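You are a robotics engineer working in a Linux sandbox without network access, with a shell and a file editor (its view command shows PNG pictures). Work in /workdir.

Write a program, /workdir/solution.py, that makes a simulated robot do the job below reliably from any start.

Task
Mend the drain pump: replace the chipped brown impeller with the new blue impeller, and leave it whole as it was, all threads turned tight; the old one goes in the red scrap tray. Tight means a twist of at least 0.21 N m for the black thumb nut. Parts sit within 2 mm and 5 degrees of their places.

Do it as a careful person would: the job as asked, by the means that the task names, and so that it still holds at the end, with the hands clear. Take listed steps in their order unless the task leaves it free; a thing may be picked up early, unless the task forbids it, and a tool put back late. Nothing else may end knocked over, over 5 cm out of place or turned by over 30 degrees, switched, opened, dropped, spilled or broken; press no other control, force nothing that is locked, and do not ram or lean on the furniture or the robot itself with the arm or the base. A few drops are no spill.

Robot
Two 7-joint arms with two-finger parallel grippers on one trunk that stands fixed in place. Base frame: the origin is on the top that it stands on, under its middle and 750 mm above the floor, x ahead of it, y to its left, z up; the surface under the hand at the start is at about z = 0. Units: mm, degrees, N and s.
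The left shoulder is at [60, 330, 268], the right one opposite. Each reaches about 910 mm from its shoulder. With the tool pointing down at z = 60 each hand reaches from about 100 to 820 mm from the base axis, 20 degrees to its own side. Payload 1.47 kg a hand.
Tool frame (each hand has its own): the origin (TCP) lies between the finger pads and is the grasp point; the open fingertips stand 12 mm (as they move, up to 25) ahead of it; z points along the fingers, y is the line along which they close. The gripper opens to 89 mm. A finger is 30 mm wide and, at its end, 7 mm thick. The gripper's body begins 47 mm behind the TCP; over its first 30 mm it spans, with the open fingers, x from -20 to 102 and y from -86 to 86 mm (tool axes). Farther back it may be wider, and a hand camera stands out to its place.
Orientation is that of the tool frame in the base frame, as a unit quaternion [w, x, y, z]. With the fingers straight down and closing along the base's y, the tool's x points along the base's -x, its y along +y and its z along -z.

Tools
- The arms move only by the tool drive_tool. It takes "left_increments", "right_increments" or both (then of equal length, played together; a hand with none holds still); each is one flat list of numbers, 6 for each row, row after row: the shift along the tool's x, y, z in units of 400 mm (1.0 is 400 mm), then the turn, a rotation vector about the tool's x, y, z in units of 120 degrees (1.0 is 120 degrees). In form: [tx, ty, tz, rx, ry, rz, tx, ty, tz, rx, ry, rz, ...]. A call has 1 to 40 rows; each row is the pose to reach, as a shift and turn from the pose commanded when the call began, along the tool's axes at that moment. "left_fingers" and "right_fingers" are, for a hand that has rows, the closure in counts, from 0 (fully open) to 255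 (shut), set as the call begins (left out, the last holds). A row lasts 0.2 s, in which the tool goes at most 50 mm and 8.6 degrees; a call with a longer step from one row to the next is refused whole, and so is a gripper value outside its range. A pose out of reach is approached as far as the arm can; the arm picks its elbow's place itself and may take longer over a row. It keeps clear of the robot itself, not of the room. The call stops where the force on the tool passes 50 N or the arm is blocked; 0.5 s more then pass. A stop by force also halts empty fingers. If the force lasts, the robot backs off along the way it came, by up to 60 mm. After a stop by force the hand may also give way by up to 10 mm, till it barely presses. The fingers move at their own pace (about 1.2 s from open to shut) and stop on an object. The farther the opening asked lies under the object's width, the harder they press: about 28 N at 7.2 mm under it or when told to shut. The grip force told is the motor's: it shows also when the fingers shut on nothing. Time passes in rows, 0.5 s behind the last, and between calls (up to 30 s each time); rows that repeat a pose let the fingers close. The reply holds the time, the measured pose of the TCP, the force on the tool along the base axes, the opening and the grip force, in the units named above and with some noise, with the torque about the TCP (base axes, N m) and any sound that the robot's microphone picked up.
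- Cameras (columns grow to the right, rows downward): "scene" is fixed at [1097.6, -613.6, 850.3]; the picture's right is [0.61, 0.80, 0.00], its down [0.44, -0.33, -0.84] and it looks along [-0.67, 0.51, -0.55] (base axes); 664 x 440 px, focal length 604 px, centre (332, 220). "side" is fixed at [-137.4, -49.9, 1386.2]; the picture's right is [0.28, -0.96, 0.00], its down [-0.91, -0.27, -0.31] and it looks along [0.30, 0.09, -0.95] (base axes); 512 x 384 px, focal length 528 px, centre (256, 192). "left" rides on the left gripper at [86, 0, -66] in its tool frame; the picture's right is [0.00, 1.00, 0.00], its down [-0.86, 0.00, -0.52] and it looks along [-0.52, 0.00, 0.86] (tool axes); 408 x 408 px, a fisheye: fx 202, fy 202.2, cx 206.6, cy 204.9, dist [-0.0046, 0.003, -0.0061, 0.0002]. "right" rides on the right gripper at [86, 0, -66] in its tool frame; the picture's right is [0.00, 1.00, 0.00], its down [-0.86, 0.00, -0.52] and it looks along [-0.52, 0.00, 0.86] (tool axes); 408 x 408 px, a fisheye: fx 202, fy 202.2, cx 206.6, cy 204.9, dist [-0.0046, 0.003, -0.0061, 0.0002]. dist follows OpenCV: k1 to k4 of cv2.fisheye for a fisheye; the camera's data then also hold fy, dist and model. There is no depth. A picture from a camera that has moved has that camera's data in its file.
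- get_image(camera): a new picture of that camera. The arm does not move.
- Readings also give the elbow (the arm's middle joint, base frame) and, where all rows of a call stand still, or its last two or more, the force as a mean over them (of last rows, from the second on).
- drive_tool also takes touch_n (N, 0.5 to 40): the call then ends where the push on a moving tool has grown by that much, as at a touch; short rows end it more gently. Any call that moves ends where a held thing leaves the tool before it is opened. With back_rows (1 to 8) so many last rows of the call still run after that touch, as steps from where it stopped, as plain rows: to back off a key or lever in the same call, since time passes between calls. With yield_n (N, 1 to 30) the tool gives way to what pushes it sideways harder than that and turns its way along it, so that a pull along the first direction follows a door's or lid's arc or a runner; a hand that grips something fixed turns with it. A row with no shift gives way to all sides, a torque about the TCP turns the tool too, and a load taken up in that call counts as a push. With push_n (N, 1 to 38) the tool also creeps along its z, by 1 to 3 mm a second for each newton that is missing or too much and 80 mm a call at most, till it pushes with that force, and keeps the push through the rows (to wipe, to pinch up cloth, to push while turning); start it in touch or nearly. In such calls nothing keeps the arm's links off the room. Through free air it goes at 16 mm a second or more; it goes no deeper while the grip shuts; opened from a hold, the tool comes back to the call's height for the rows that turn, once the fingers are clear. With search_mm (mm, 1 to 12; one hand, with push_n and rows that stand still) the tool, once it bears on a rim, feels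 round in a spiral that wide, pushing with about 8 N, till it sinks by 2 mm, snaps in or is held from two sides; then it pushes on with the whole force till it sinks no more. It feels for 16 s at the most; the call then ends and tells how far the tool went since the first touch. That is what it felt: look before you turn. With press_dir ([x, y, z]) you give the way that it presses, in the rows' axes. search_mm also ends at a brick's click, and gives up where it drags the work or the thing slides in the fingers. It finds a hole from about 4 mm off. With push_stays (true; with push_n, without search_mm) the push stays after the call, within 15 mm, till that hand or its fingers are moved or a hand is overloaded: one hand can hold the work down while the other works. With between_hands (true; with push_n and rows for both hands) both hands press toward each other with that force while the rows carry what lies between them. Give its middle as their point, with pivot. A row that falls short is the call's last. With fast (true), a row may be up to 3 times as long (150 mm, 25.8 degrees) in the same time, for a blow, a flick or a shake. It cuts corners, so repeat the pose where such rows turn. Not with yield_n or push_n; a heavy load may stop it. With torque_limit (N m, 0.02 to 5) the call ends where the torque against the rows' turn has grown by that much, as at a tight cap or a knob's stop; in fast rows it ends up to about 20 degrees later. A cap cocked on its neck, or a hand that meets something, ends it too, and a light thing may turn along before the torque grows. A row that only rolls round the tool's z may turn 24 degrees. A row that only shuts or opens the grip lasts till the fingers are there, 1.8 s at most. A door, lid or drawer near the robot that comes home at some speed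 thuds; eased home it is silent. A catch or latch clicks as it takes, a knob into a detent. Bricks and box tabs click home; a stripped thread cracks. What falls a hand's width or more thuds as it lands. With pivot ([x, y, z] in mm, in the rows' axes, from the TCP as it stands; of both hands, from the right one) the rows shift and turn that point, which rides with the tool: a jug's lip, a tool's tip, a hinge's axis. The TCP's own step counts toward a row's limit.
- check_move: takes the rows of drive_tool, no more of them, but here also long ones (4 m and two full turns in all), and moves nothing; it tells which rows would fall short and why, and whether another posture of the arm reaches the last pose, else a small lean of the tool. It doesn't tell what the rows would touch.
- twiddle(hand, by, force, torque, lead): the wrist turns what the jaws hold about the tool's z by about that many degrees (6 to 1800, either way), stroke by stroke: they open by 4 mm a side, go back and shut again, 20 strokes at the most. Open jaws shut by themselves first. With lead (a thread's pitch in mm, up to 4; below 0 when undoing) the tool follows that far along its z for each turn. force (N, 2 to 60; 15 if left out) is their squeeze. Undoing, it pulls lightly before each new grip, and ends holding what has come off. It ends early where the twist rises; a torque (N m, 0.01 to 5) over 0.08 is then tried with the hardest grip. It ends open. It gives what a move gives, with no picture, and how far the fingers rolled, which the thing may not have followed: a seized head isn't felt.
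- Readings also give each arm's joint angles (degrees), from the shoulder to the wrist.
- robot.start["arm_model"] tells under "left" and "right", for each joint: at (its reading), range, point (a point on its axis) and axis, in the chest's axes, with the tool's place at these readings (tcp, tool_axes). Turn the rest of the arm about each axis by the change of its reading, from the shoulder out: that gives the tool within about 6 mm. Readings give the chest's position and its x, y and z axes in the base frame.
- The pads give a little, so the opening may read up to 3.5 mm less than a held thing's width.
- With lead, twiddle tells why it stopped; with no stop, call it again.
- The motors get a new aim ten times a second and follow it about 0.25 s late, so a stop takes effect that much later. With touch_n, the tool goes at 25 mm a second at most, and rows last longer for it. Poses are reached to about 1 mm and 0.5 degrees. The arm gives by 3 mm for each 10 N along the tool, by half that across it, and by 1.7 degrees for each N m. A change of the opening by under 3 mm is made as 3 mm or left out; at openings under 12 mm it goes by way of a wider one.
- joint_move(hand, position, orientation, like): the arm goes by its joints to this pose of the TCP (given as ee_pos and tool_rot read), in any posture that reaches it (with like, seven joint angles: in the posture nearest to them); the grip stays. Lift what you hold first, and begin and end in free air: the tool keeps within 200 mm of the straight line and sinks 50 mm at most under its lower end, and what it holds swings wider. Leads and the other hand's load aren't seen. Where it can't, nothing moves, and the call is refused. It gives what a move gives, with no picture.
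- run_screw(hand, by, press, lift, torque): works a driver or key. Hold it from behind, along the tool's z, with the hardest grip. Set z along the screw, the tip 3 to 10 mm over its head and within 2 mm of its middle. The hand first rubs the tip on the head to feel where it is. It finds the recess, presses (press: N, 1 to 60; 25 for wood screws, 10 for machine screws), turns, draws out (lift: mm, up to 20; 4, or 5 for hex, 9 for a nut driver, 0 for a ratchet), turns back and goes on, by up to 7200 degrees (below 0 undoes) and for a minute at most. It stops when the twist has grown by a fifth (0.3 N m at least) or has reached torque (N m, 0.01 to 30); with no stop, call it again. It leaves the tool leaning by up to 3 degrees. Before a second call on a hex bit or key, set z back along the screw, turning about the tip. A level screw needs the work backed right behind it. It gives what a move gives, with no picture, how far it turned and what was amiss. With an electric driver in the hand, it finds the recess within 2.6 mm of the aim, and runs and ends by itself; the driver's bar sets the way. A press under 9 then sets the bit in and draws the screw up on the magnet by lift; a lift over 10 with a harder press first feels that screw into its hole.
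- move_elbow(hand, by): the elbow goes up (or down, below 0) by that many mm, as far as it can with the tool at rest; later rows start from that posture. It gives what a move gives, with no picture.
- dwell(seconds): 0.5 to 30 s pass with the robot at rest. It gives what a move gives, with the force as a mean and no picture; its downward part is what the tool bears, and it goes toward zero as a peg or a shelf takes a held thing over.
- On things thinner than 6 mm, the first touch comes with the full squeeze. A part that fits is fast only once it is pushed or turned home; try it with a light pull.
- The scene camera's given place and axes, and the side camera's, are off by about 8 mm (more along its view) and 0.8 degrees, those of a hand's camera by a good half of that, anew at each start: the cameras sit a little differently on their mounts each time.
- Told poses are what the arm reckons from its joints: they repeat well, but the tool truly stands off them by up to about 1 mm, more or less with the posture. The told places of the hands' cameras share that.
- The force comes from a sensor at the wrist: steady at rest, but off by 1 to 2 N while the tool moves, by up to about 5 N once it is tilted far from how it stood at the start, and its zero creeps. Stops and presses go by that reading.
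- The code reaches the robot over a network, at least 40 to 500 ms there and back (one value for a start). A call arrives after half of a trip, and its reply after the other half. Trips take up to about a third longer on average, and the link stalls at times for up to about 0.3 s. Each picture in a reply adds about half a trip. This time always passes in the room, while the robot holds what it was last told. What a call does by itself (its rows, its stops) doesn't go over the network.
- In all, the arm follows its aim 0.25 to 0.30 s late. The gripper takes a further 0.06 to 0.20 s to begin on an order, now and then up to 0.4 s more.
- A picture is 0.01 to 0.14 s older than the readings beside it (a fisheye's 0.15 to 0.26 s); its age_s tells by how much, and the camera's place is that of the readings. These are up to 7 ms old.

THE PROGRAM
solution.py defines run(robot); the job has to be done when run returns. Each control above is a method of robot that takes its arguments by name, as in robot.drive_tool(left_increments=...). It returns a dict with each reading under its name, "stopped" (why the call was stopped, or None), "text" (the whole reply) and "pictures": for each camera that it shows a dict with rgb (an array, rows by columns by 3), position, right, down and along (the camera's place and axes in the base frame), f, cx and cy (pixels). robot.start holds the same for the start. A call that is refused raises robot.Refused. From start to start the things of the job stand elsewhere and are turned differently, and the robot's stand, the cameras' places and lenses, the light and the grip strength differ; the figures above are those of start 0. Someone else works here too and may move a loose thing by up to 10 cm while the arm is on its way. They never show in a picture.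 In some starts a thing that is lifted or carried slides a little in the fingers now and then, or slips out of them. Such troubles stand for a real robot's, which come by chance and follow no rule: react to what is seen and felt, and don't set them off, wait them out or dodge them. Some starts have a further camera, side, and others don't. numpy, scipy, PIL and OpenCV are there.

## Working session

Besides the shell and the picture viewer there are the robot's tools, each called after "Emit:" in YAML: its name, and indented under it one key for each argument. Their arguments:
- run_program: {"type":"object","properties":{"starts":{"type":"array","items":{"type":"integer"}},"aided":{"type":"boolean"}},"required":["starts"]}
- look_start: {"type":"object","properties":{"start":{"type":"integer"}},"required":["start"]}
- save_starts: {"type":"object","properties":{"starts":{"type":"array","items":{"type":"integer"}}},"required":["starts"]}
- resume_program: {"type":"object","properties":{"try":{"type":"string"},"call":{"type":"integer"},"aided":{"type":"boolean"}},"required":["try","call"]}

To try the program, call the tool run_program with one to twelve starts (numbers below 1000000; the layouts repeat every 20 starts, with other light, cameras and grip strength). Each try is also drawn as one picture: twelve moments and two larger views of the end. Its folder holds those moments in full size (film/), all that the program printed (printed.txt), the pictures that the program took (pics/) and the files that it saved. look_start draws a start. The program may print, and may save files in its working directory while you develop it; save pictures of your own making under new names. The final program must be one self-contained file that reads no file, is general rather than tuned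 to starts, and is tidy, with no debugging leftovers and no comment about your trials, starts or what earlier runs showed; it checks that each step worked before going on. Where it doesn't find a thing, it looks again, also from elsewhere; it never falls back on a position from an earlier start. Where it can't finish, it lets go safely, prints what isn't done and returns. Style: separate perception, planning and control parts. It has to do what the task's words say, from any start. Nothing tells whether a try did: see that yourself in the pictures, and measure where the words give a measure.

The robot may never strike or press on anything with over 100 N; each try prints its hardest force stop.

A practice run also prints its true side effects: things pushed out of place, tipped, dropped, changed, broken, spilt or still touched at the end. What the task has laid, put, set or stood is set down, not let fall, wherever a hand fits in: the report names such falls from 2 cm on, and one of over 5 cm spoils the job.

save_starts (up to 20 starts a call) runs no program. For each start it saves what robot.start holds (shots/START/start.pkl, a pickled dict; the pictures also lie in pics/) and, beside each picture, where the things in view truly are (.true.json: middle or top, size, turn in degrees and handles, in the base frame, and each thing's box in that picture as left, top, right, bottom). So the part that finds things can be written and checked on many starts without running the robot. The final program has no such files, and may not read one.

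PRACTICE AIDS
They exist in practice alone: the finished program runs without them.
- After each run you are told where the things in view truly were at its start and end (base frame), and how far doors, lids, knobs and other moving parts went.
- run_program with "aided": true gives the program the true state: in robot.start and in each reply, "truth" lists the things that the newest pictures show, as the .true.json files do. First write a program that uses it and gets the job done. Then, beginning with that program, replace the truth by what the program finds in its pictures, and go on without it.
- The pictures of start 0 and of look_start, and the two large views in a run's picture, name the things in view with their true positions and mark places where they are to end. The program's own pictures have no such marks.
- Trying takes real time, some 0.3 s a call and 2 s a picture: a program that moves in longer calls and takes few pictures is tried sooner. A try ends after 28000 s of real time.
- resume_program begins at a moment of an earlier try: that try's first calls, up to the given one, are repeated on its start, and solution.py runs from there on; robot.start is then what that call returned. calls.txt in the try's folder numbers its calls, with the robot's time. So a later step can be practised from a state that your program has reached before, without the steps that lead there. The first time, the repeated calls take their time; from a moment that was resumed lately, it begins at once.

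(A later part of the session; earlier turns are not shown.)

```bash
cd /workdir; wc src/*.py; cat src/d_find.py
```

```text
  107   376  2960 src/a_geometry.py
  286  1534 12178 src/b_models.py
  279  1516 13077 src/c_fit.py
  311  1809 14827 src/d_find.py
  313  1873 14673 src/e_plan.py
  339  1527 14424 src/f_control.py
  413  1735 18081 src/g_job.py
 2048 10370 90220 total
# =============================================================================
# Perception: finding the things, and what is known about the scene
# =============================================================================

FAINT_MATCH, GOOD_MATCH, SURE_MATCH = 0.35, 0.45, 0.6
CELL = 3.0
GRID_XS, GRID_YS = np.arange(-150, 750, CELL), np.arange(-660, 660, CELL)
GRID, GRID_SHAPE = lattice(GRID_XS, GRID_YS, (0,)), (len(GRID_XS), len(GRID_YS))
ROBOT_POSTS = np.array([(60, 330), (60, -330), (0, 0)])
POST_DISTANCE = np.linalg.norm(GRID[:, None, :2] - ROBOT_POSTS, axis=2).min(axis=1).reshape(GRID_SHAPE)


def cells(points):
    """Indices of the grid cells under points."""
    return tuple(np.clip(np.rint((points[..., axis] - line[0]) / CELL), 0, len(line) - 1).astype(int)
                 for axis, line in enumerate((GRID_XS, GRID_YS)))


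def within(pose, half_x, half_y, points):
    local = apply(inverse(pose), points)
    return (np.abs(local[..., 0]) < half_x) & (np.abs(local[..., 1]) < half_y)


@dataclass(eq=False)
class Part:
    kind: Kind
    seat: np.ndarray            # its place in the pump's frame
    mounted: bool = True
    lift: float = 0.0           # how high it stands over that place while it is mounted
    pose: np.ndarray = None     # how it lies while it is loose, if that is known
    trace: np.ndarray = None    # the point near which it is to be looked for otherwise

    @property
    def place(self):
        return shift(z=self.lift) @ self.seat


class Scene:
    def __init__(self):
        self.pump = self.board = self.tray = None
        self.nuts = [Part(THUMB_NUT, shift(x, 0, SLEEVE_Z)) for x in STUD_XS]
        self.cover = Part(PUMP_COVER, shift(z=DECK_Z))
        self.old = Part(OLD_IMPELLER, shift(z=DECK_Z))
        self.new = Part(NEW_IMPELLER, shift(z=DECK_Z), mounted=False)
        self.parts = [*self.nuts, self.cover, self.old, self.new]
        self.open_table, self.no_parking = np.zeros((2, *GRID_SHAPE), bool)

    def pump_shape(self, without=None):
        shape = PUMP
        for part in self.parts:
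            shut_in = self.cover.mounted and part.kind.shape is IMPELLER
            if part.mounted and part is not without and not shut_in:
                shape = shape.plus(part.kind.shape, part.place)
        return shape

    def pose_of(self, part):
        return self.pump @ part.place if part.mounted and self.pump is not None else part.pose

    def middle_of(self, part):
        return apply(self.pose_of(part), part.kind.middle * Z)

    def things(self, without=None):
        """Shapes and poses of all that is known to stand on the table."""
        things = [(PUMP, self.pump), (BOARD, self.board), (TRAY, self.tray)]
        things += [(part.kind.shape, self.pose_of(part)) for part in self.parts if part is not without]
        return [(shape, pose) for shape, pose in things if pose is not None]

    def around(self, view, part):
        """A view, knowing what may hide a part in it."""
        for shape, pose in self.things(without=part):
            view = view.behind(shape, pose)
        return view

    def ground(self, points):
        """Height of the flat surface on which something would lie at these points."""
        heights = np.zeros(len(points))
        for pose, half_x, half_y, z in ((self.board, 83, 93, BOARD_Z), (self.pump, 83, 58, PLATE_Z),
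                                        (self.tray, 62, 52, TRAY_FLOOR_Z)):
            if pose is not None:
                heights[within(pose, half_x, half_y, points)] = z
        return heights

    def known_heights(self, without=None):
        heights = self.ground(GRID).reshape(GRID_SHAPE)
        for shape, pose in self.things(without):
            points = apply(pose, shape.skin())
            np.maximum.at(heights, cells(points), points[:, 2])
        return ndimage.grey_closing(heights, 2)

    def note_open_table(self, views):
        """Mark where the table is bare, or bears nothing but things of the job."""
        self.open_table |= ndimage.binary_dilation(self.known_heights() > 0, iterations=4)
        for view in views:
            steep = unit(view.eye - GRID)[:, 2] > 0.6
            bare = steep & (view.sample(view.mask("table"), GRID) == 1)
            self.open_table |= bare.reshape(GRID_SHAPE)

    def heights(self, without=None):
        """A map of heights to keep above. What isn't known is taken to rise steeply."""
        known = self.known_heights(without)
        patches, _ = ndimage.label(~ndimage.binary_opening(~self.open_table, iterations=3))
        unknown = ~np.isin(patches, patches[known > 0]) | (patches == 0)
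        heights = np.minimum(2.0 * CELL * ndimage.distance_transform_edt(unknown), 270)
        heights[POST_DISTANCE < 65] = 270
        return np.maximum(heights, known)


def patch_centres(view, colour):
    """Pixels in the middle of patches of a colour, and the angles out to their rims."""
    sizes = view.patch_sizes(colour)
    rows, columns = np.nonzero((sizes == ndimage.maximum_filter(sizes, 7)) & (sizes > 0.008))
    return np.c_[columns, rows], sizes[rows, columns]


def spread(points, gap, count):
    """The first points that lie a gap apart."""
    chosen = []
    for point in points:
        if len(chosen) < count and all(np.linalg.norm(point - other) > gap for other in chosen):
            chosen.append(point)
    return chosen


def best_of(scored, least=GOOD_MATCH):
    """The pose with the best score, if that is good enough."""
    score, pose = max(scored, key=lambda pair: pair[0], default=(0, None))
    return pose if score >= least else None


def stands_free(view, pose):
    """Whether the table is mostly bare round a place, as it is round the pump."""
    ring = apply(pose, _circle(125, 0, Z, False, 12)[:, 0])
    bare = view.sample(view.mask("table"), ring)
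    return np.nansum(bare) > 0.5 * max(np.isfinite(bare).sum(), len(ring) / 2)


def find_pump(views, shape, yaws):
    """Look for the pump around each large colourless patch that stands free on the table."""
    scored = []
    for view in views:
        pixels, sizes = patch_centres(view, "metal")
        spots = view.at_height(pixels, 30)
        distances = np.linalg.norm(spots - view.eye, axis=1)
        spots = [spots[i] * (1, 1, 0) for i in np.argsort(-sizes)
                 if distances[i] < 600 and sizes[i] * distances[i] > 15]
        for spot in spread([spot for spot in spots if stands_free(view, shift(*spot))], 40, 3):
            guesses = [standing(*spot, yaw) for yaw in yaws]
            for guess in best_slides([view], shape, guesses, disc_lattice(45, 2.5), 4):
                pose = fit([view], shape, guess, (5, 5, 6, 0, 0, 4))
                scored.append((agreement([view], shape, pose) * stands_free(view, pose),
                               shift(z=-pose[2, 3]) @ pose))
    return best_of(scored, SURE_MATCH)


def follow_pump(view, shape, pose):
    """The pump's pose in a view, if it still stands about where it did."""
    guesses = [pose @ turn(z=yaw) for yaw in (0, -2, 2, -4, 4)]
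    guesses = [pose] + best_slides([view], shape, guesses, disc_lattice(12, 1), 1)
    poses = [fit([view], shape, guess, (3, 3, 0, 0, 0, 2), (3, 2, 2)) for guess in guesses]
    return best_of((agreement([view], shape, pose), pose) for pose in poses)


def find_rectangle(views, shape, colour, least):
    """Find the board or the tray as a patch of its colour and about its size."""
    size = np.ptp(shape.skin(), axis=0)
    scored = []
    for view in views:
        mask = ndimage.binary_opening(view.mask(colour)).astype(np.uint8)
        for contour in cv2.findContours(mask, cv2.RETR_EXTERNAL, cv2.CHAIN_APPROX_NONE)[0]:
            outline = view.at_height(contour[:, 0], 0.7 * size[2])[:, :2].astype(np.float32)
            middle, sides, yaw = cv2.minAreaRect(outline)
            if np.abs(np.sort(sides) / np.sort(size[:2]) - 1).max() > 0.3:
                continue
            guesses = [standing(*middle, 0, yaw + quarter + change)
                       for quarter in (0, 90) for change in (-6, -3, 0, 3, 6)]
            for guess in best_slides([view], shape, guesses, disc_lattice(16, 2), 3):
                pose = fit([view], shape, guess, (5, 5, 0, 0, 0, 3))
                scored.append((agreement([view], shape, pose), pose))
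    return best_of(scored, least)


def colour_spots(views, kind):
    """Points at which the views agree on a patch of a part's colour and size, best first."""
    heights = np.arange(10.0, 140, 4)
    maps = [view.patch_sizes(kind.colour) for view in views]
    spots, merits = [np.empty((0, 3))], [np.empty(0)]
    for view in views:
        pixels, sizes = patch_centres(view, kind.colour)
        points = view.at_height(pixels[:, None], heights[None]).reshape(-1, 3)
        radii = np.array([other.sample(sizes, points) * np.linalg.norm(points - other.eye, axis=1)
                          for other, sizes in zip(views, maps)])
        misfit = np.abs(np.log(np.maximum(radii, 1) / kind.bulk))
        shown = np.isfinite(radii)
        merit = np.where(shown, 1 - misfit, 0).sum(axis=0) / np.sqrt(shown.sum(axis=0) + 0.1)
        merit = merit - 0.003 * np.abs(points[:, 2] - kind.middle - 4)
        best = merit.reshape(-1, len(heights)).argmax(axis=1) + np.arange(len(pixels)) * len(heights)
        spots.append(points[best])
        merits.append(merit[best])
    spots, merits = np.concatenate(spots), np.concatenate(merits)
    order = np.argsort(-merits)
    return spots[order[merits[order] > 0.25]]


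def attitudes(kind, tilts, step):
    return [turn(z=heading) @ turn(y=tilt) @ turn(z=spin) for tilt in tilts
            for heading in span(0, 360, step / max(np.sin(np.radians(tilt)), 1e-3))[:-1]
            for spin in np.arange(0, kind.period or 1, step)]


def match(views, scene, kind, pose):
    """How well a loose part at a pose explains the views, from 0 to about 0.8."""
    points = apply(pose, kind.shape.skin())
    gap = (points[:, 2] - scene.ground(points)).min()
    if gap > 0 and within(scene.pump, 75, 65, pose[:3, 3]):
        gap = min(gap, 2)
    return (agreement(views, kind.shape, pose) * min(1, colour_share(views, kind, pose) / 0.7)
            / (1 + (gap / 5) ** 4))


def refit(views, scene, kind, pose):
    """Refine a loose part's pose; one that is nearly upright on the ground stands on it."""
    middle = shift(z=kind.middle)
    shape = Shape().plus(kind.shape, inverse(middle))
    pose = fit(views, shape, pose @ middle, (4, 4, 2, 10, 10, 10), (5, 4, 3, 2, 2)) @ inverse(middle)
    ground = scene.ground(apply(pose, kind.shape.skin(6))).max()
    if tilt_of(pose) < 7 and abs(pose[2, 3] - ground) < 4:
        pose = standing(*pose[:2, 3], ground, yaw_of(pose))
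        pose = fit(views, kind.shape, pose, (3, 3, 0, 0, 0, 5), (3, 2, 2))
    return pose


def poses_at(views, scene, kind, spot, tilts, step, count):
    """The likeliest poses of a part whose bulk lies near a spot, for these tilts of its axis."""
    guesses = []
    for attitude in attitudes(kind, tilts, step):
        pose = shift(*spot) @ attitude @ shift(z=-kind.middle)
        points = apply(pose, kind.shape.skin(6))
        gap = (points[:, 2] - scene.ground(points)).min()
        guesses.append(shift(z=-gap * (gap < 30)) @ pose)
    offsets = disc_lattice(6 + 0.4 * kind.bulk, 2, (-6, -3, 0, 3, 6) if spot[2] > 50 else (0,))
    return [refit(views, scene, kind, guess)
            for guess in best_slides(views, kind.shape, guesses, offsets, count)]


def sight_part(views, scene, part, near, radius):
    """Spots within a radius of a point at which a loose part may lie, best first."""
    spots = colour_spots(views, part.kind)
    spots = spots[np.linalg.norm(spots[:, :2] - near[:2], axis=1) < radius]
    for other in scene.parts:
        alike = {other.kind.colour, part.kind.colour} <= {"black", "grey"}
        if other is not part and alike and scene.pose_of(other) is not None:
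            spots = spots[np.linalg.norm(spots - scene.middle_of(other), axis=1) > other.kind.bulk + 4]
    return spread(spots, part.kind.bulk, 5)


def find_part(views, scene, part, near, radius):
    """A loose part's pose in close views, however it lies.

    Of the poses that match, the one that explains the most edges wins.
    """
    kind = part.kind
    spots = sight_part(views, scene, part, near, radius)
    best_weight, best_score, best_pose = 0, 0, None
    for searches in ([((0,), 5, 3), ((180,), 10, 2)],
                     [((tilt,), 20, 3) for tilt in span(20, 160, 23.5)]):
        for spot in spots:
            for search in searches:
                for pose in poses_at(views, scene, kind, spot, *search):
                    score = match(views, scene, kind, pose)
                    weight = (score - 0.35) * np.sqrt(edge_count(views, kind.shape, pose))
                    if score >= GOOD_MATCH and weight > best_weight:
                        best_weight, best_score, best_pose = weight, score, pose
            if best_score >= SURE_MATCH and (tilt_of(best_pose) < 30 or len(searches) > 2):
                return best_pose
    return best_pose


def follow_part(views, scene, part):
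    """A loose part's refined pose, if in the last view it still lies as in the others."""
    kind = part.kind
    guess = slide(views[-1:], kind.shape, part.pose, disc_lattice(3, 1))[1]
    pose = refit(views, scene, kind, guess)
    return best_of([(min(match([view], scene, kind, pose) for view in views), pose)])


def find_on_pegs(view, scene, part):
    """How high a part stands over its seat on the pump; None if it isn't there."""
    kind, seat = part.kind, scene.pump @ part.seat
    view = view.behind(scene.pump_shape(without=part), scene.pump)
    guess = slide([view], kind.shape, seat, lattice((0,), (0,), span(0, 16, 1)))[1]
    pose = fit([view], kind.shape, guess, (0, 0, 3, 0, 0, 2), (3, 2, 2))
    score = agreement([view], kind.shape, pose) * min(1, colour_share([view], kind, pose) / 0.5)
    return pose[2, 3] - seat[2, 3] if score >= FAINT_MATCH else None


def find_in_hand(view, kind, grip, may_have_slid):
    """A held part's pose in the tool frame, refined from `grip`.

    One picture can't tell the distance well. So a part that has just been taken is
    held to its known depth along the fingers, and one that may have slid down them
    is held to its place across them.
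    """
    views = [view.from_tool()]
    xs, zs, sigma = (span(-3, 3, 1), (0,), (2, 1, 0, 2, 2, 3))
    if may_have_slid:
        xs, zs, sigma = ((0,), span(-2, 14, 1), (0, 1, 3, 2, 2, 3))
    guess = slide(views, kind.shape, grip, lattice(xs, (-1, 0, 1), zs))[1]
    poses = [fit(views, kind.shape, start, sigma, (5, 4, 3, 2, 2)) for start in (grip, guess)]
    return best_of(((agreement(views, kind.shape, pose), pose) for pose in poses), FAINT_MATCH)
```

```bash
cd /workdir; cat src/e_plan.py
```

```text
# =============================================================================
# Planning: paths, viewpoints, grips and places
# =============================================================================

LEFT_SHOULDER, RIGHT_SHOULDER = np.array([60.0, 330.0]), np.array([60.0, -330.0])
CAMERA_IN_TOOL = np.array([86.0, 0.0, -66.0])
ROW_TURN = 8.3
ROLL_LIMIT, EASY_ROLL = 166.0, 70.0
CRAMPED_REACH = 215.0
TIGHT, ROOMY = 3.0, 12.0
SPARE_OPENING = 16.0
HOLDER_OPENING, HOLDER_BEARING = 13.0, -40.0
HOVER = 38.0
PITCHES, LEVEL_JAWS, LAST_FALL = range(-40, 70, 5), 0.35, 5.0
STANCES = [pointing_down(0, 0, 0, 0) @ turn(y=pitch) @ turn(x=bank)
           for pitch in PITCHES for bank in (0, -10, 10, -20, 20)]
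UPS = np.array([stance[2, :3] for stance in STANCES])


def bearing(point):
    return azimuth(point[:2] - LEFT_SHOULDER)


def wrist_roll(tool):
    """About where the left arm's last joint stands at a tool pose."""
    return wrap(yaw_of(tool) - bearing(tool[:3, 3]) - 180)


def yaw_for(roll, point):
    return roll + bearing(point) + 180


def between(start, goal, count, spin=0.0):
    """Poses from start to goal: `spin` about the vertical, the rest of the turn the short way."""
    rest = rotation_vector(inverse(turn(z=spin) @ start) @ goal)
    poses = []
    for share in np.linspace(0, 1, count + 1):
        poses.append(turn(z=share * spin) @ start @ turn(*share * rest))
        poses[-1][:3, 3] = start[:3, 3] + share * (goal[:3, 3] - start[:3, 3])
    return poses


def rows_needed(start, goal, step):
    distance, angle = difference(start, goal)
    return max(distance / step, angle / ROW_TURN, 0.01)


def straight(start, goal, step):
    """Rows along the straight way, at most a step apart."""
    return between(start, goal, int(np.ceil(rows_needed(start, goal, step))))[1:]


class Terrain:
    """Heights to keep above, spread sideways by a tight and by a roomy margin."""

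    def __init__(self, heights):
        self.spread = {}
        for margin in (TIGHT, ROOMY):
            reach = round(margin / CELL)
            disc = np.hypot(*np.mgrid[-reach:reach + 1, -reach:reach + 1]) <= reach + 0.3
            self.spread[margin] = cv2.dilate(heights, disc.astype(np.uint8))

    def gap(self, tool, skin, margin=ROOMY):
        points = apply(tool, skin)
        return (points[:, 2] - self.spread[margin][cells(points)]).min()

    def above(self, tool, skin, gap):
        return shift(z=max(0, gap - self.gap(tool, skin))) @ tool

    def cost(self, tool, opening):
        """How awkward a pose is for the left hand; infinite if it can't be taken."""
        skin, roll = hand_skin(round(opening)), wrist_roll(tool)
        if abs(roll) > ROLL_LIMIT or tilt_of(tool) < 110 or self.gap(tool, skin, TIGHT) < 0.5:
            return np.inf
        return abs(roll - EASY_ROLL) + 10 * np.clip(-self.gap(tool, skin), 0, 15)


def cheapest(options):
    """Of pairs of a cost and an option, the possible options in order of their cost."""
    return [option for cost, option in sorted(options, key=lambda pair: pair[0]) if cost < np.inf]


def route(start, roll, goal, terrain, skin, step, floor):
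    """Rows that go straight up, over the terrain and above a floor, then straight down.

    `roll` is where the last joint stands at the start.
    """
    roll += wrap(wrist_roll(start) - roll)
    spin = wrist_roll(goal) - roll + wrap(bearing(goal[:3, 3]) - bearing(start[:3, 3]))
    angle = abs(spin) + difference(turn(z=spin) @ start, goal)[1]
    count = 1 + int(max(apart(start, goal) / 5, angle / 2.6))
    poses = between(start, goal, count, spin)
    lowest = np.array([max(floor, pose[2, 3] - terrain.gap(pose, skin)) for pose in poses])
    lowest[[0, -1]] = np.maximum(lowest[[0, -1]], (start[2, 3], goal[2, 3]))
    index = np.arange(count + 1)
    heights = (lowest - 0.45 * step * np.abs(index[:, None] - index)).max(axis=1)
    poses = [shift(z=height - pose[2, 3]) @ pose for pose, height in zip(poses, heights)]
    rows = straight(start, poses[0], step) + [poses[0]]
    for pose, following in zip(poses, poses[1:]):
        if rows_needed(rows[-1], following, step) > 1:
            rows.append(pose)
    return rows + [poses[-1]] + straight(poses[-1], goal, step)


def viewpoints(scene, part, spot, height, skin):
    """Pairs of tool poses from which the camera sees a spot well, best first."""
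    terrain = Terrain(scene.heights())
    backs = CAMERA_IN_TOOL[0] - (height - CAMERA_IN_TOOL[2]) * np.tan(np.radians([7, 29]))
    options = []
    for yaw in range(0, 360, 30):
        cost, tools = 0, []
        for back in backs:
            aim = pointing_down(*(spot + height * Z), yaw) @ shift(x=-back)
            tools.append(terrain.above(aim, skin, 15))
            eye = apply(tools[-1], CAMERA_IN_TOOL)
            hidden = any(shape.hides(apply(inverse(pose), eye), apply(inverse(pose), [spot]), 20)[0]
                         for shape, pose in scene.things(without=part))
            cost += terrain.cost(tools[-1], 0) + 3 * (tools[-1] - aim)[2, 3] + 300 * hidden
        options.append((cost, tools))
    return cheapest(options)


def calibration_poses(scene, skin):
    """Tool poses that show the pump from several sides and in several parts of the picture."""
    terrain, centre = Terrain(scene.heights()), scene.pump[:3, 3]
    return [terrain.above(pointing_down(*(centre + 168 * Z), yaw_for(roll, centre)) @ shift(-x, -y),
                          skin, 15)
            for roll, x, y in ((-20, 20, 45), (45, 95, -45), (100, 0, 55), (145, 50, -50),
                               (70, 60, 0), (20, 10, -55), (120, 90, 40))]


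def grip_of(kind, spin, shallower=0.0):
    """A part's pose in the frame of a tool that takes it along its axis."""
    return inverse(pointing_down(0, 0, kind.grip_z + kind.grip_depth + shallower, spin))


def usual_grips(kind):
    return [grip_of(kind, spin) for spin in np.arange(0, 360, kind.grip_step)]


def alike_grips(kind, grip):
    """The same hold on a part, told for each of the turns that make no difference to it."""
    return [grip @ turn(z=spin) for spin in np.arange(0, 360, kind.period or 15)]


def seat_costs(scene, terrain, part, grips):
    opening = part.kind.width + SPARE_OPENING
    return [(terrain.cost(scene.pump @ part.seat @ inverse(grip), opening), grip) for grip in grips]


def grips_on_pump(scene, part, grips):
    """Those grips with which the hand fits in at a part's seat, easiest first."""
    return cheapest(seat_costs(scene, Terrain(scene.heights(without=part)), part, grips))


def grips_on_table(scene, part):
    """Grips on a loose part that also serve to put it on the pump, easiest first."""
    kind, terrain = part.kind, Terrain(scene.heights(without=part))
    options = []
    for grip in usual_grips(kind):
        later = min(cost for cost, _ in seat_costs(scene, terrain, part, alike_grips(kind, grip)))
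        for shallower in (0, 3, 6):
            way = shift(z=shallower) @ grip
            now = pick_cost(terrain, part, part.pose @ inverse(way), kind.width)
            options.append((now + later + 30 * shallower, way))
    return cheapest(options)


def pick_cost(terrain, part, tool, width):
    """How awkward it is to reach in along the fingers, shut them and draw a loose part out."""
    cost = terrain.cost(tool, width + SPARE_OPENING)
    if cost == np.inf or terrain.gap(tool, hand_skin(round(width)), TIGHT) < 0.5:
        return np.inf
    drawn_out = shift(*-HOVER * tool[:3, 2]) @ part.pose
    gaps = [terrain.gap(tool @ shift(z=-back), hand_skin(round(width + SPARE_OPENING)), TIGHT)
            for back in (HOVER / 2, HOVER)]
    return cost if min(*gaps, 6 + terrain.gap(drawn_out, part.kind.shape.skin(6), TIGHT)) > 0 else np.inf


def pads_meet(points, width):
    """Whether both pads close on a part, given by points in the tool frame, and nothing else does."""
    across, ahead = np.abs(points[:, 0]), points[:, 2] - fingertip_reach(width)
    swept = points[(across < 17) & (ahead < 1.5), 1]
    padded = points[(across < 14) & (ahead < -2) & (ahead > -35), 1]
    return (points[:, 2].min() > -42 and len(padded) > 0 and np.abs(swept).max() < width / 2 + 1
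            and min(padded.max(), -padded.min()) > width / 2 - 0.5)


def pinches(part):
    """Ways to pinch a loose part with about level jaws: how unsure each is, its grip, its width."""
    kind = part.kind
    for (knob, width), swing in product(kind.knobs, range(0, 360, 10)):
        jaws = knob @ turn(z=swing)
        x_up, y_up, z_up = (part.pose @ jaws)[2, :3]
        if abs(y_up) > LEVEL_JAWS:
            continue
        down = np.degrees(np.arctan2(-x_up, -z_up))
        lever = np.linalg.norm(knob[:3, 3] - kind.middle * Z)
        for pitch, x, depth in product(PITCHES[::2], (0, -10, 10), (16, 9, 4)):
            grip = inverse(jaws @ turn(y=down + pitch) @ shift(x, 0, depth - fingertip_reach(width)))
            if pads_meet(apply(grip, kind.shape.skin()), width):
                yield abs(x) + 2 * (16 - depth) + 0.3 * abs(pitch) + 60 * abs(y_up) + lever / 2, grip, width


def any_grips(scene, part, righting):
    """Grips and their widths for a part that lies anyhow, best first.

    With `righting` those come first in which it can be set down the most upright.
    """
    terrain, options, offered = Terrain(scene.heights(without=part)), [], []
    for unsureness, grip, width in pinches(part):
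        cost = unsureness + 0.2 * pick_cost(terrain, part, part.pose @ inverse(grip), width)
        if righting and cost < np.inf:
            cost += 2 * max(10, tilt_of(best_stance(part.kind, grip, width) @ grip))
        options.append((cost, (grip, width)))
    for grip, width in cheapest(options):
        if all(difference(grip, other)[1] > 18 for other in offered):
            offered.append(grip)
            yield grip, width


@cache
def hand_bottoms(opening):
    return (hand_skin(opening) @ UPS.T).min(axis=0)


def best_stance(kind, grip, width):
    """The attitude of the tool that sets a held part down the most upright."""
    falls = (apply(grip, kind.shape.skin(6)) @ UPS.T).min(axis=0) - hand_bottoms(round(width))
    tilts = np.degrees(np.arccos(np.clip(UPS @ grip[:3, 2], -1, 1)))
    return STANCES[np.argmin(tilts + 2 * np.maximum(falls + 2, 0) + 180 * (falls > LAST_FALL))]


def resting(kind, grip, width, stance, yaw):
    """The tool pose at which a held part lies on level ground at the origin, or just over it."""
    tool = turn(z=yaw) @ stance
    x, y, _ = apply(tool @ grip, kind.middle * Z)
    bottom = min(apply(tool @ grip, kind.shape.skin())[:, 2].min(),
                 apply(tool, hand_skin(round(width)))[:, 2].min() - 1)
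    return shift(-x, -y, -bottom) @ tool


def parking_places(scene, kind, grip, width):
    """Tool poses that put a held part on clear, level ground near the pump, best first."""
    heights, ground = scene.heights(), scene.ground(GRID).reshape(GRID_SHAPE)
    taken = (heights > ground + 1) | (POST_DISTANCE < 130) | scene.no_parking
    near = within(scene.pump, 100, 75, GRID) | within(scene.tray, 65, 55, GRID)
    for part in scene.parts:
        if part.pose is not None:
            near |= np.linalg.norm((GRID - scene.middle_of(part))[:, :2], axis=1) < 45
    taken |= near.reshape(GRID_SHAPE)
    holder = apply(holds(scene)[0][0], hand_skin(HOLDER_OPENING))
    taken[cells(holder[holder[:, 2] < 100])] = True
    room = CELL * ndimage.distance_transform_edt(~taken)

    centre, terrain, stance = scene.pump[:3, 3], Terrain(heights), best_stance(kind, grip, width)
    wanted = 28 if tilt_of(stance @ grip) < 20 else 60
    spots = centre + disc_lattice(330, 15)
    spots[:, 2] = scene.ground(spots)
    distances = sum(share * np.linalg.norm(spots - pose[:3, 3], axis=1)
                    for share, pose in ((1, scene.pump), (0.5, scene.board)))
    easy_roll = EASY_ROLL if tilt_of(stance) > 150 else 0
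    options = []
    for roll in range(-80, 150, 30):
        tool = resting(kind, grip, width, stance, yaw_for(roll, centre))
        under = spots[:, None] + apply(tool @ grip, kind.shape.skin(12))
        least = room[cells(under)].min(axis=1)
        fits = (least > 8) & (np.ptp(ground[cells(under)], axis=1) == 0)
        costs = distances + 8 * np.maximum(wanted - least, 0) + 0.3 * abs(roll - easy_roll)
        options += [(cost, shift(*spot) @ tool) for cost, spot in zip(costs[fits], spots[fits])]
    offered, opening = [], round(width + SPARE_OPENING)
    for tool in cheapest(options):
        if (all(max(difference(tool, other)) > 40 for other in offered)
                and terrain.cost(tool, opening) < np.inf and terrain.gap(tool, hand_skin(opening)) > 0
                and terrain.gap(tool @ shift(z=-HOVER), hand_skin(opening)) > 0):
            offered.append(tool)
            yield tool


def tray_places(scene, kind, grip, width):
    """Tool poses that put a held part in the tray, not too near the shoulder, best first."""
    terrain, options = Terrain(scene.heights()), []
    tools = [resting(kind, grip, width, pointing_down(0, 0, 0, 0), yaw) for yaw in range(0, 360, 15)]
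    for place in lattice((0, -30, 30), (0, -20, 20), (TRAY_FLOOR_Z,)):
        spot = apply(scene.tray, place)
        cramp = max(0, CRAMPED_REACH - np.linalg.norm(spot[:2] - LEFT_SHOULDER))
        options += [(terrain.cost(tool, width + SPARE_OPENING) + np.linalg.norm(place) + 6 * cramp, tool)
                    for tool in shift(*spot) @ tools]
    return cheapest(options)


def holds(scene):
    """Ways to hold the pump down, best first.

    Each is the right tool's pose, leaning in from outside with a corner of each
    fingertip on the deck astride a stud, and the grip on the impeller that keeps
    the left hand's bulk on the far side. Leaning in from the left would cross the arms.
    """
    terrain, options = Terrain(scene.heights()), []
    body = hand_skin(HOLDER_OPENING)[hand_skin(HOLDER_OPENING)[:, 2] < -47]
    for x, side in zip(STUD_XS, (0, 180)):
        stud = scene.pump @ standing(x, 0, DECK_Z, side)
        grips = [grip_of(OLD_IMPELLER, side + spin) for spin in (0, -5, 5, -10, 10, -15, 15)]
        grip = next((grip for grip in grips
                     if abs(wrist_roll(scene.pump @ inverse(grip))) <= ROLL_LIMIT), grips[0])
        for swing in span(-48, 48, 12):
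            tool = stud @ turn(z=swing) @ turn(y=45) @ pointing_down(0, 0, 0, 180) @ shift(-15, 0, -25)
            side_on = wrap(yaw_of(stud) + swing)
            cost = abs(side_on - HOLDER_BEARING) + 4 * max(0, side_on) + 0.3 * abs(swing)
            options.append((cost + np.clip(10 - terrain.gap(tool, body), 0, 25), (tool, grip)))
    return cheapest(options)
```

```bash
cd /workdir; cat src/f_control.py
```

```text
# =============================================================================
# Control: the hands
# =============================================================================

FINGER_OPENINGS = (0, 7.9, 18.8, 30, 36.8, 54, 72, 88.8)
FINGER_COUNTS = (255, 230, 200, 170, 150, 100, 50, 0)
TOUCH_FORCE = 3.5
HOLD_FORCE, FIT_FORCE = 32.0, 42.0
LONGEST_SLIDE = 16.0
STAND_BY = np.array([330.0, 140.0, 340.0])
EASY_JOINTS = [35, -29, 0, 125, 0, 83]
HOLDER_HIGH_Z = 315.0
HOLDER_ASIDE = np.array([330.0, -660.0, 420.0])
HOLDER_REST = pointing_down(326, -755, 347, 122.5) @ turn(y=-15)
HOLDER_REST_JOINTS = [115, -20, -172, 70, 0, 105, 0]
HOLDER_WORK_JOINTS = ([80, -45, -70, 130, 0, 92, 62], [-85, 45, 108, 130, 0, 92, 62])


class Setback(Exception):
    """A step didn't work; it may be tried again."""


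class Hand:
    """One arm and its gripper. `aim` follows the pose that the robot was last told."""

    def __init__(self, robot, readings, side):
        self.robot, self.readings, self.side = robot, readings, side
        self.aim = self.pose

    @property
    def pose(self):
        pose = shift(*self.readings[f"{self.side}_ee_pos"])
        quaternion = np.roll(self.readings[f"{self.side}_tool_rot"], -1)
        pose[:3, :3] = Rotation.from_quat(quaternion).as_matrix()
        return pose

    @property
    def opening(self):
        return max(0.0, self.readings[f"{self.side}_opening"])

    @property
    def force(self):
        return np.array(self.readings[f"{self.side}_contact_force"])

    @property
    def roll(self):
        return self.readings[f"{self.side}_joint angles"][6]

    def call(self, control, **arguments):
        try:
            reply = getattr(self.robot, control)(**arguments)
        except self.robot.Refused as refusal:
            raise Setback(f"{control} was refused: {refusal}") from refusal
        self.readings.update(reply)
        return reply

    def increments(self, poses):
        steps = [inverse(self.aim) @ pose for pose in poses]
        rows = [np.r_[step[:3, 3] / 400, rotation_vector(step) / 120] for step in steps]
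        return {f"{self.side}_increments": np.ravel(rows).tolist()}

    def can_follow(self, poses):
        return "every row is in reach" in self.call("check_move", **self.increments(poses))["text"]

    def send(self, rows, **options):
        """Play one call's rows. Gives why the robot stopped early, if it did."""
        stopped = self.call("drive_tool", **self.increments(rows), **options)["stopped"]
        if stopped and "left the tool" in stopped:
            # Either hand may set this off. Let the fingers show whether a part is lost, then go on.
            self.aim = self.pose
            self.call("dwell", seconds=1.5)
            rows = rows[np.argmin([sum(difference(row, self.aim)) for row in rows]):]
            stopped = self.call("drive_tool", **self.increments(rows), **options)["stopped"]
        self.aim = self.pose if stopped else rows[-1]
        return stopped

    def drive(self, poses, opening=None, **options):
        """Go through poses, one to a row. Gives why the hand didn't get through, if so."""
        size = 40 if options else 20
        if opening is not None:
            counts = np.interp(opening, FINGER_OPENINGS, FINGER_COUNTS)
            options[f"{self.side}_fingers"] = round(counts)
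        for first in range(0, len(poses), size):
            stopped = self.send(poses[first:first + size], **options)
            if stopped or difference(self.aim, self.pose)[0] > 20:
                self.aim = self.pose
                return stopped or "it fell short"
        return None

    def move(self, poses, opening=None):
        """Go through free air, come to rest and make sure of having arrived."""
        goal = poses[-1]
        stopped = self.drive(poses + [goal] * 2, opening)
        if not stopped and max(difference(self.pose, goal)) > 2.5:
            self.aim = self.pose
            stopped = self.drive(straight(self.aim, goal, 15) + [goal] * 2)
        if stopped or max(difference(self.pose, goal)) > 3:
            self.aim = self.pose
            raise Setback(f"the {self.side} hand didn't get where it should ({stopped})")
        self.aim = between(self.aim, self.pose, 3)[1]

    def settle(self, goal):
        """Go the last short way to a pose, as exactly as the arm can."""
        for _ in range(3):
            self.drive(straight(self.aim, goal, 10) + [goal])
            if max(difference(self.pose, goal)) < 0.7:
                break
            self.aim = between(self.aim, self.pose, 2)[1]

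    def feel(self, goal, force, step=2.0):
        """Go straight toward a pose till the hand meets a force; tells whether it did."""
        rows = [self.aim] + straight(self.aim, goal, max(step, difference(self.aim, goal)[0] / 39))
        if self.drive(rows[1:], touch_n=force) is None:
            return False
        way = between(rows[0], goal, 400)
        self.aim = min(way, key=lambda pose: np.linalg.norm(pose[:3, 3] - self.pose[:3, 3]))
        return True

    def push(self, force, **options):
        self.drive([self.aim] * 10, push_n=force, **options)
        self.aim = self.pose

    def strain(self, way, distance):
        """Work a tight fit straight up (way 1) or down (-1); tells whether it went that far.

        Under load the arm gives sideways too, which would cock the part and jam it.
        So the load grows in steps, and each step yields to the force from the side.
        """
        unloaded, start, at_full_force = self.force, self.pose, 0
        for _ in range(24):
            load = self.force - unloaded
            missing = FIT_FORCE + way * load[2]
            at_full_force += missing < 4
            if at_full_force > 2 or way * (self.pose - start)[2, 3] > distance:
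                break
            if self.send([shift(*0.3 * load[:2], way * min(0.35 * missing, 5)) @ self.aim] * 3):
                break
        went = way * (self.pose - start)[2, 3]
        self.drive(straight(self.aim, shift(*(self.pose - self.aim)[:3, 3]) @ self.aim, 8))
        return went > distance

    def swing_to(self, pose, joints):
        """Go to a pose by the joints, into the posture nearest to the given one."""
        orientation = np.roll(Rotation.from_matrix(pose[:3, :3]).as_quat(), 1)
        self.call("joint_move", hand=self.side, position=pose[:3, 3].tolist(),
                  orientation=orientation.tolist(), like=joints)
        self.aim = self.pose

    def set_fingers(self, opening):
        self.drive([self.aim], opening)

    def back_off(self, distance, direction=Z):
        self.drive(straight(self.aim, shift(*distance * direction) @ self.aim, 12))
        if max(difference(self.aim, self.pose)) > 1.5:
            self.aim = self.pose


class Worker(Hand):
    """The left hand, which looks about, and takes and carries the parts."""

    def __init__(self, robot, readings, scene, holder):
        super().__init__(robot, readings, "left")
        self.scene, self.holder = scene, holder
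        self.mount = np.zeros(6)
        self.part = self.grip = self.width = None

    def call(self, control, **arguments):
        """With every reply, make sure that a carried part is still there."""
        reply = super().call(control, **arguments)
        if self.part and self.opening < 0.4 * self.width:
            part, self.part, self.aim = self.part, None, self.pose
            part.trace = self.held_pose[:3, 3]
            raise Setback(f"the {part.kind.name} slipped out of the fingers")
        return reply

    @property
    def held_pose(self):
        return self.pose @ self.grip

    def skin(self, opening=None):
        """Points all over the hand and what it holds, in the tool frame."""
        skins = [hand_skin(round(width)) for width in (self.opening, opening) if width is not None]
        if self.part:
            skins.append(apply(self.grip, self.part.kind.shape.skin(6)))
        return np.concatenate(skins)

    def way_to(self, goal, opening=None):
        """An empty hand keeps high; a part is carried slowly and just clear of things."""
        heights = self.scene.heights()
        if not self.holder.at_rest:
            points = apply(self.holder.pose, hand_skin(HOLDER_OPENING))
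            np.maximum.at(heights, cells(points), points[:, 2])
        if self.part:
            heights, step, floor = np.maximum(heights, 25) + LONGEST_SLIDE + 5, 18, 0
        else:
            heights, step, floor = heights + 18, 42, min(self.aim[2, 3], goal[2, 3])
        return route(self.aim, self.roll, goal, Terrain(heights), self.skin(opening), step, floor)

    def travel(self, goal, opening=None):
        """Go to a pose; while the other hand is at the pump, feel the last way down."""
        rows = self.way_to(goal, opening)
        if self.holder.at_pump:
            self.move(rows[:1 + np.argmax([apart(row, goal) < 0.01 for row in rows])], opening)
            if self.feel(goal, 6, step=5):
                raise Setback("the hands are in each other's way")
        else:
            self.move(rows, opening)

    def stand_by(self, roll=None):
        """Wait to the left of the pump, low if a part is held, and bring the elbow back up."""
        roll = np.clip(self.roll, -140, 140) if roll is None else roll
        tool = pointing_down(*STAND_BY, yaw_for(roll, STAND_BY))
        if self.part:
            tool = Terrain(self.scene.heights()).above(shift(z=-tool[2, 3]) @ tool, self.skin(), 60)
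        self.travel(tool)
        self.swing_to(tool, [*EASY_JOINTS, float(roll)])

    def can_reach(self, first, *others):
        rows = self.way_to(first)
        return self.can_follow(rows[::1 + len(rows) // 30] + [first, *others])

    def choose(self, options, poses_of, what):
        """The first of some options whose poses the arm can reach."""
        for option in islice(options, 30):
            if self.can_reach(*poses_of(option)):
                return option
        raise Setback(f"the hand can't get at {what}")

    def view(self):
        picture = self.call("get_image", camera="left")["pictures"]["left"]
        view = View(picture, self.pose, self.opening, self.mount)
        return view.behind(fingers_shape(HOLDER_OPENING), self.holder.pose)

    def look(self):
        view = self.view()
        return view.behind(self.part.kind.shape, self.held_pose) if self.part else view

    def look_from(self, tool):
        self.travel(tool)
        return self.look()

    def reach_down(self, tool):
        """Bring the open fingers round a part, along their length."""
        above = tool @ shift(z=apply(inverse(tool), self.pose[:3, 3])[2])
        if max(difference(self.aim, above)) > 2:
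            self.settle(above)
        if self.feel(tool, 6, step=5):
            raise Setback("the fingers met something on their way down")

    def grasp(self, part, width):
        pose = self.scene.pose_of(part)
        self.set_fingers(0)
        if abs(self.opening - width) > 5:
            self.set_fingers(width + SPARE_OPENING)
            raise Setback(f"the fingers didn't close on the {part.kind.name} as they should")
        self.note_hold(part, inverse(self.pose) @ pose)

    def note_hold(self, part, grip):
        self.part, self.grip, self.width = part, grip, self.opening
        part.mounted, part.pose = False, None

    def measure_grip(self, may_have_slid):
        """See how the part sits in the fingers; gives the view."""
        view, kind = self.view(), self.part.kind
        grip = find_in_hand(view, kind, self.grip, may_have_slid)
        if grip is not None:
            self.grip = grip
        return view.behind(kind.shape, self.held_pose)

    def let_go(self):
        """Open the fingers and draw them back; gives the pose in which the part was left."""
        pose, self.part = self.held_pose, None
        self.set_fingers(self.width + SPARE_OPENING)
        self.back_off(HOVER, -self.aim[:3, 2])
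        return pose

    def twiddle(self, **arguments):
        stopped = self.call("twiddle", hand="left", **arguments)["stopped"]
        self.aim = self.pose
        return stopped or ""


class Holder(Hand):
    """The right hand, which keeps out of the way except to hold the pump down."""

    def __init__(self, robot, readings):
        super().__init__(robot, readings, "right")
        self.at_rest = self.at_pump = False

    def make_room(self):
        """Go up and out to the right, unwinding the wrist on the way."""
        self.move(straight(self.aim, shift(z=HOLDER_ASIDE[2] - self.aim[2, 3]) @ self.aim, 42))
        sweep = azimuth(HOLDER_ASIDE[:2] - RIGHT_SHOULDER) - azimuth(self.aim[:2, 3] - RIGHT_SHOULDER)
        spin = self.roll + sweep
        goal = pointing_down(*HOLDER_ASIDE, yaw_of(self.aim) + spin)
        count = 1 + int(max(apart(self.aim, goal) / 42, abs(spin) / ROW_TURN))
        self.move(between(self.aim, goal, count, spin)[1:], HOLDER_OPENING)

    def rest(self):
        if not self.at_rest:
            self.swing_to(HOLDER_REST, HOLDER_REST_JOINTS)
            self.at_rest = True

    def get_ready(self, tool):
        """Swing to a pose high over the one that holds; tells whether that can be reached."""
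        high = shift(z=HOLDER_HIGH_Z - tool[2, 3]) @ tool
        self.at_rest = False
        for joints in HOLDER_WORK_JOINTS:
            try:
                self.swing_to(high, joints)
            except Setback:
                continue
            if self.can_follow([shift(z=60) @ tool, shift(z=-10) @ tool]):
                return True
        return False

    def bear_down(self, tool):
        self.at_pump = True
        self.move(straight(self.aim, shift(z=60) @ tool, 30))
        if not self.feel(shift(z=-10) @ tool, TOUCH_FORCE, step=3) or abs(
                self.pose[2, 3] - tool[2, 3]) > 6:
            raise Setback("the right hand didn't meet the pump's deck")
        unloaded = self.force[2]
        self.push(HOLD_FORCE, press_dir=(-Z @ self.aim[:3, :3]).tolist(), push_stays=True)
        if self.force[2] - unloaded < 0.5 * HOLD_FORCE:
            raise Setback("the right hand doesn't bear on the pump")

    def ease_off(self):
        if self.at_pump:
            self.back_off(15)
            self.at_pump = False

    def stow(self):
        if not self.at_rest:
            self.ease_off()
            self.back_off(max(0, HOLDER_HIGH_Z - self.aim[2, 3]))
            self.rest()
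```

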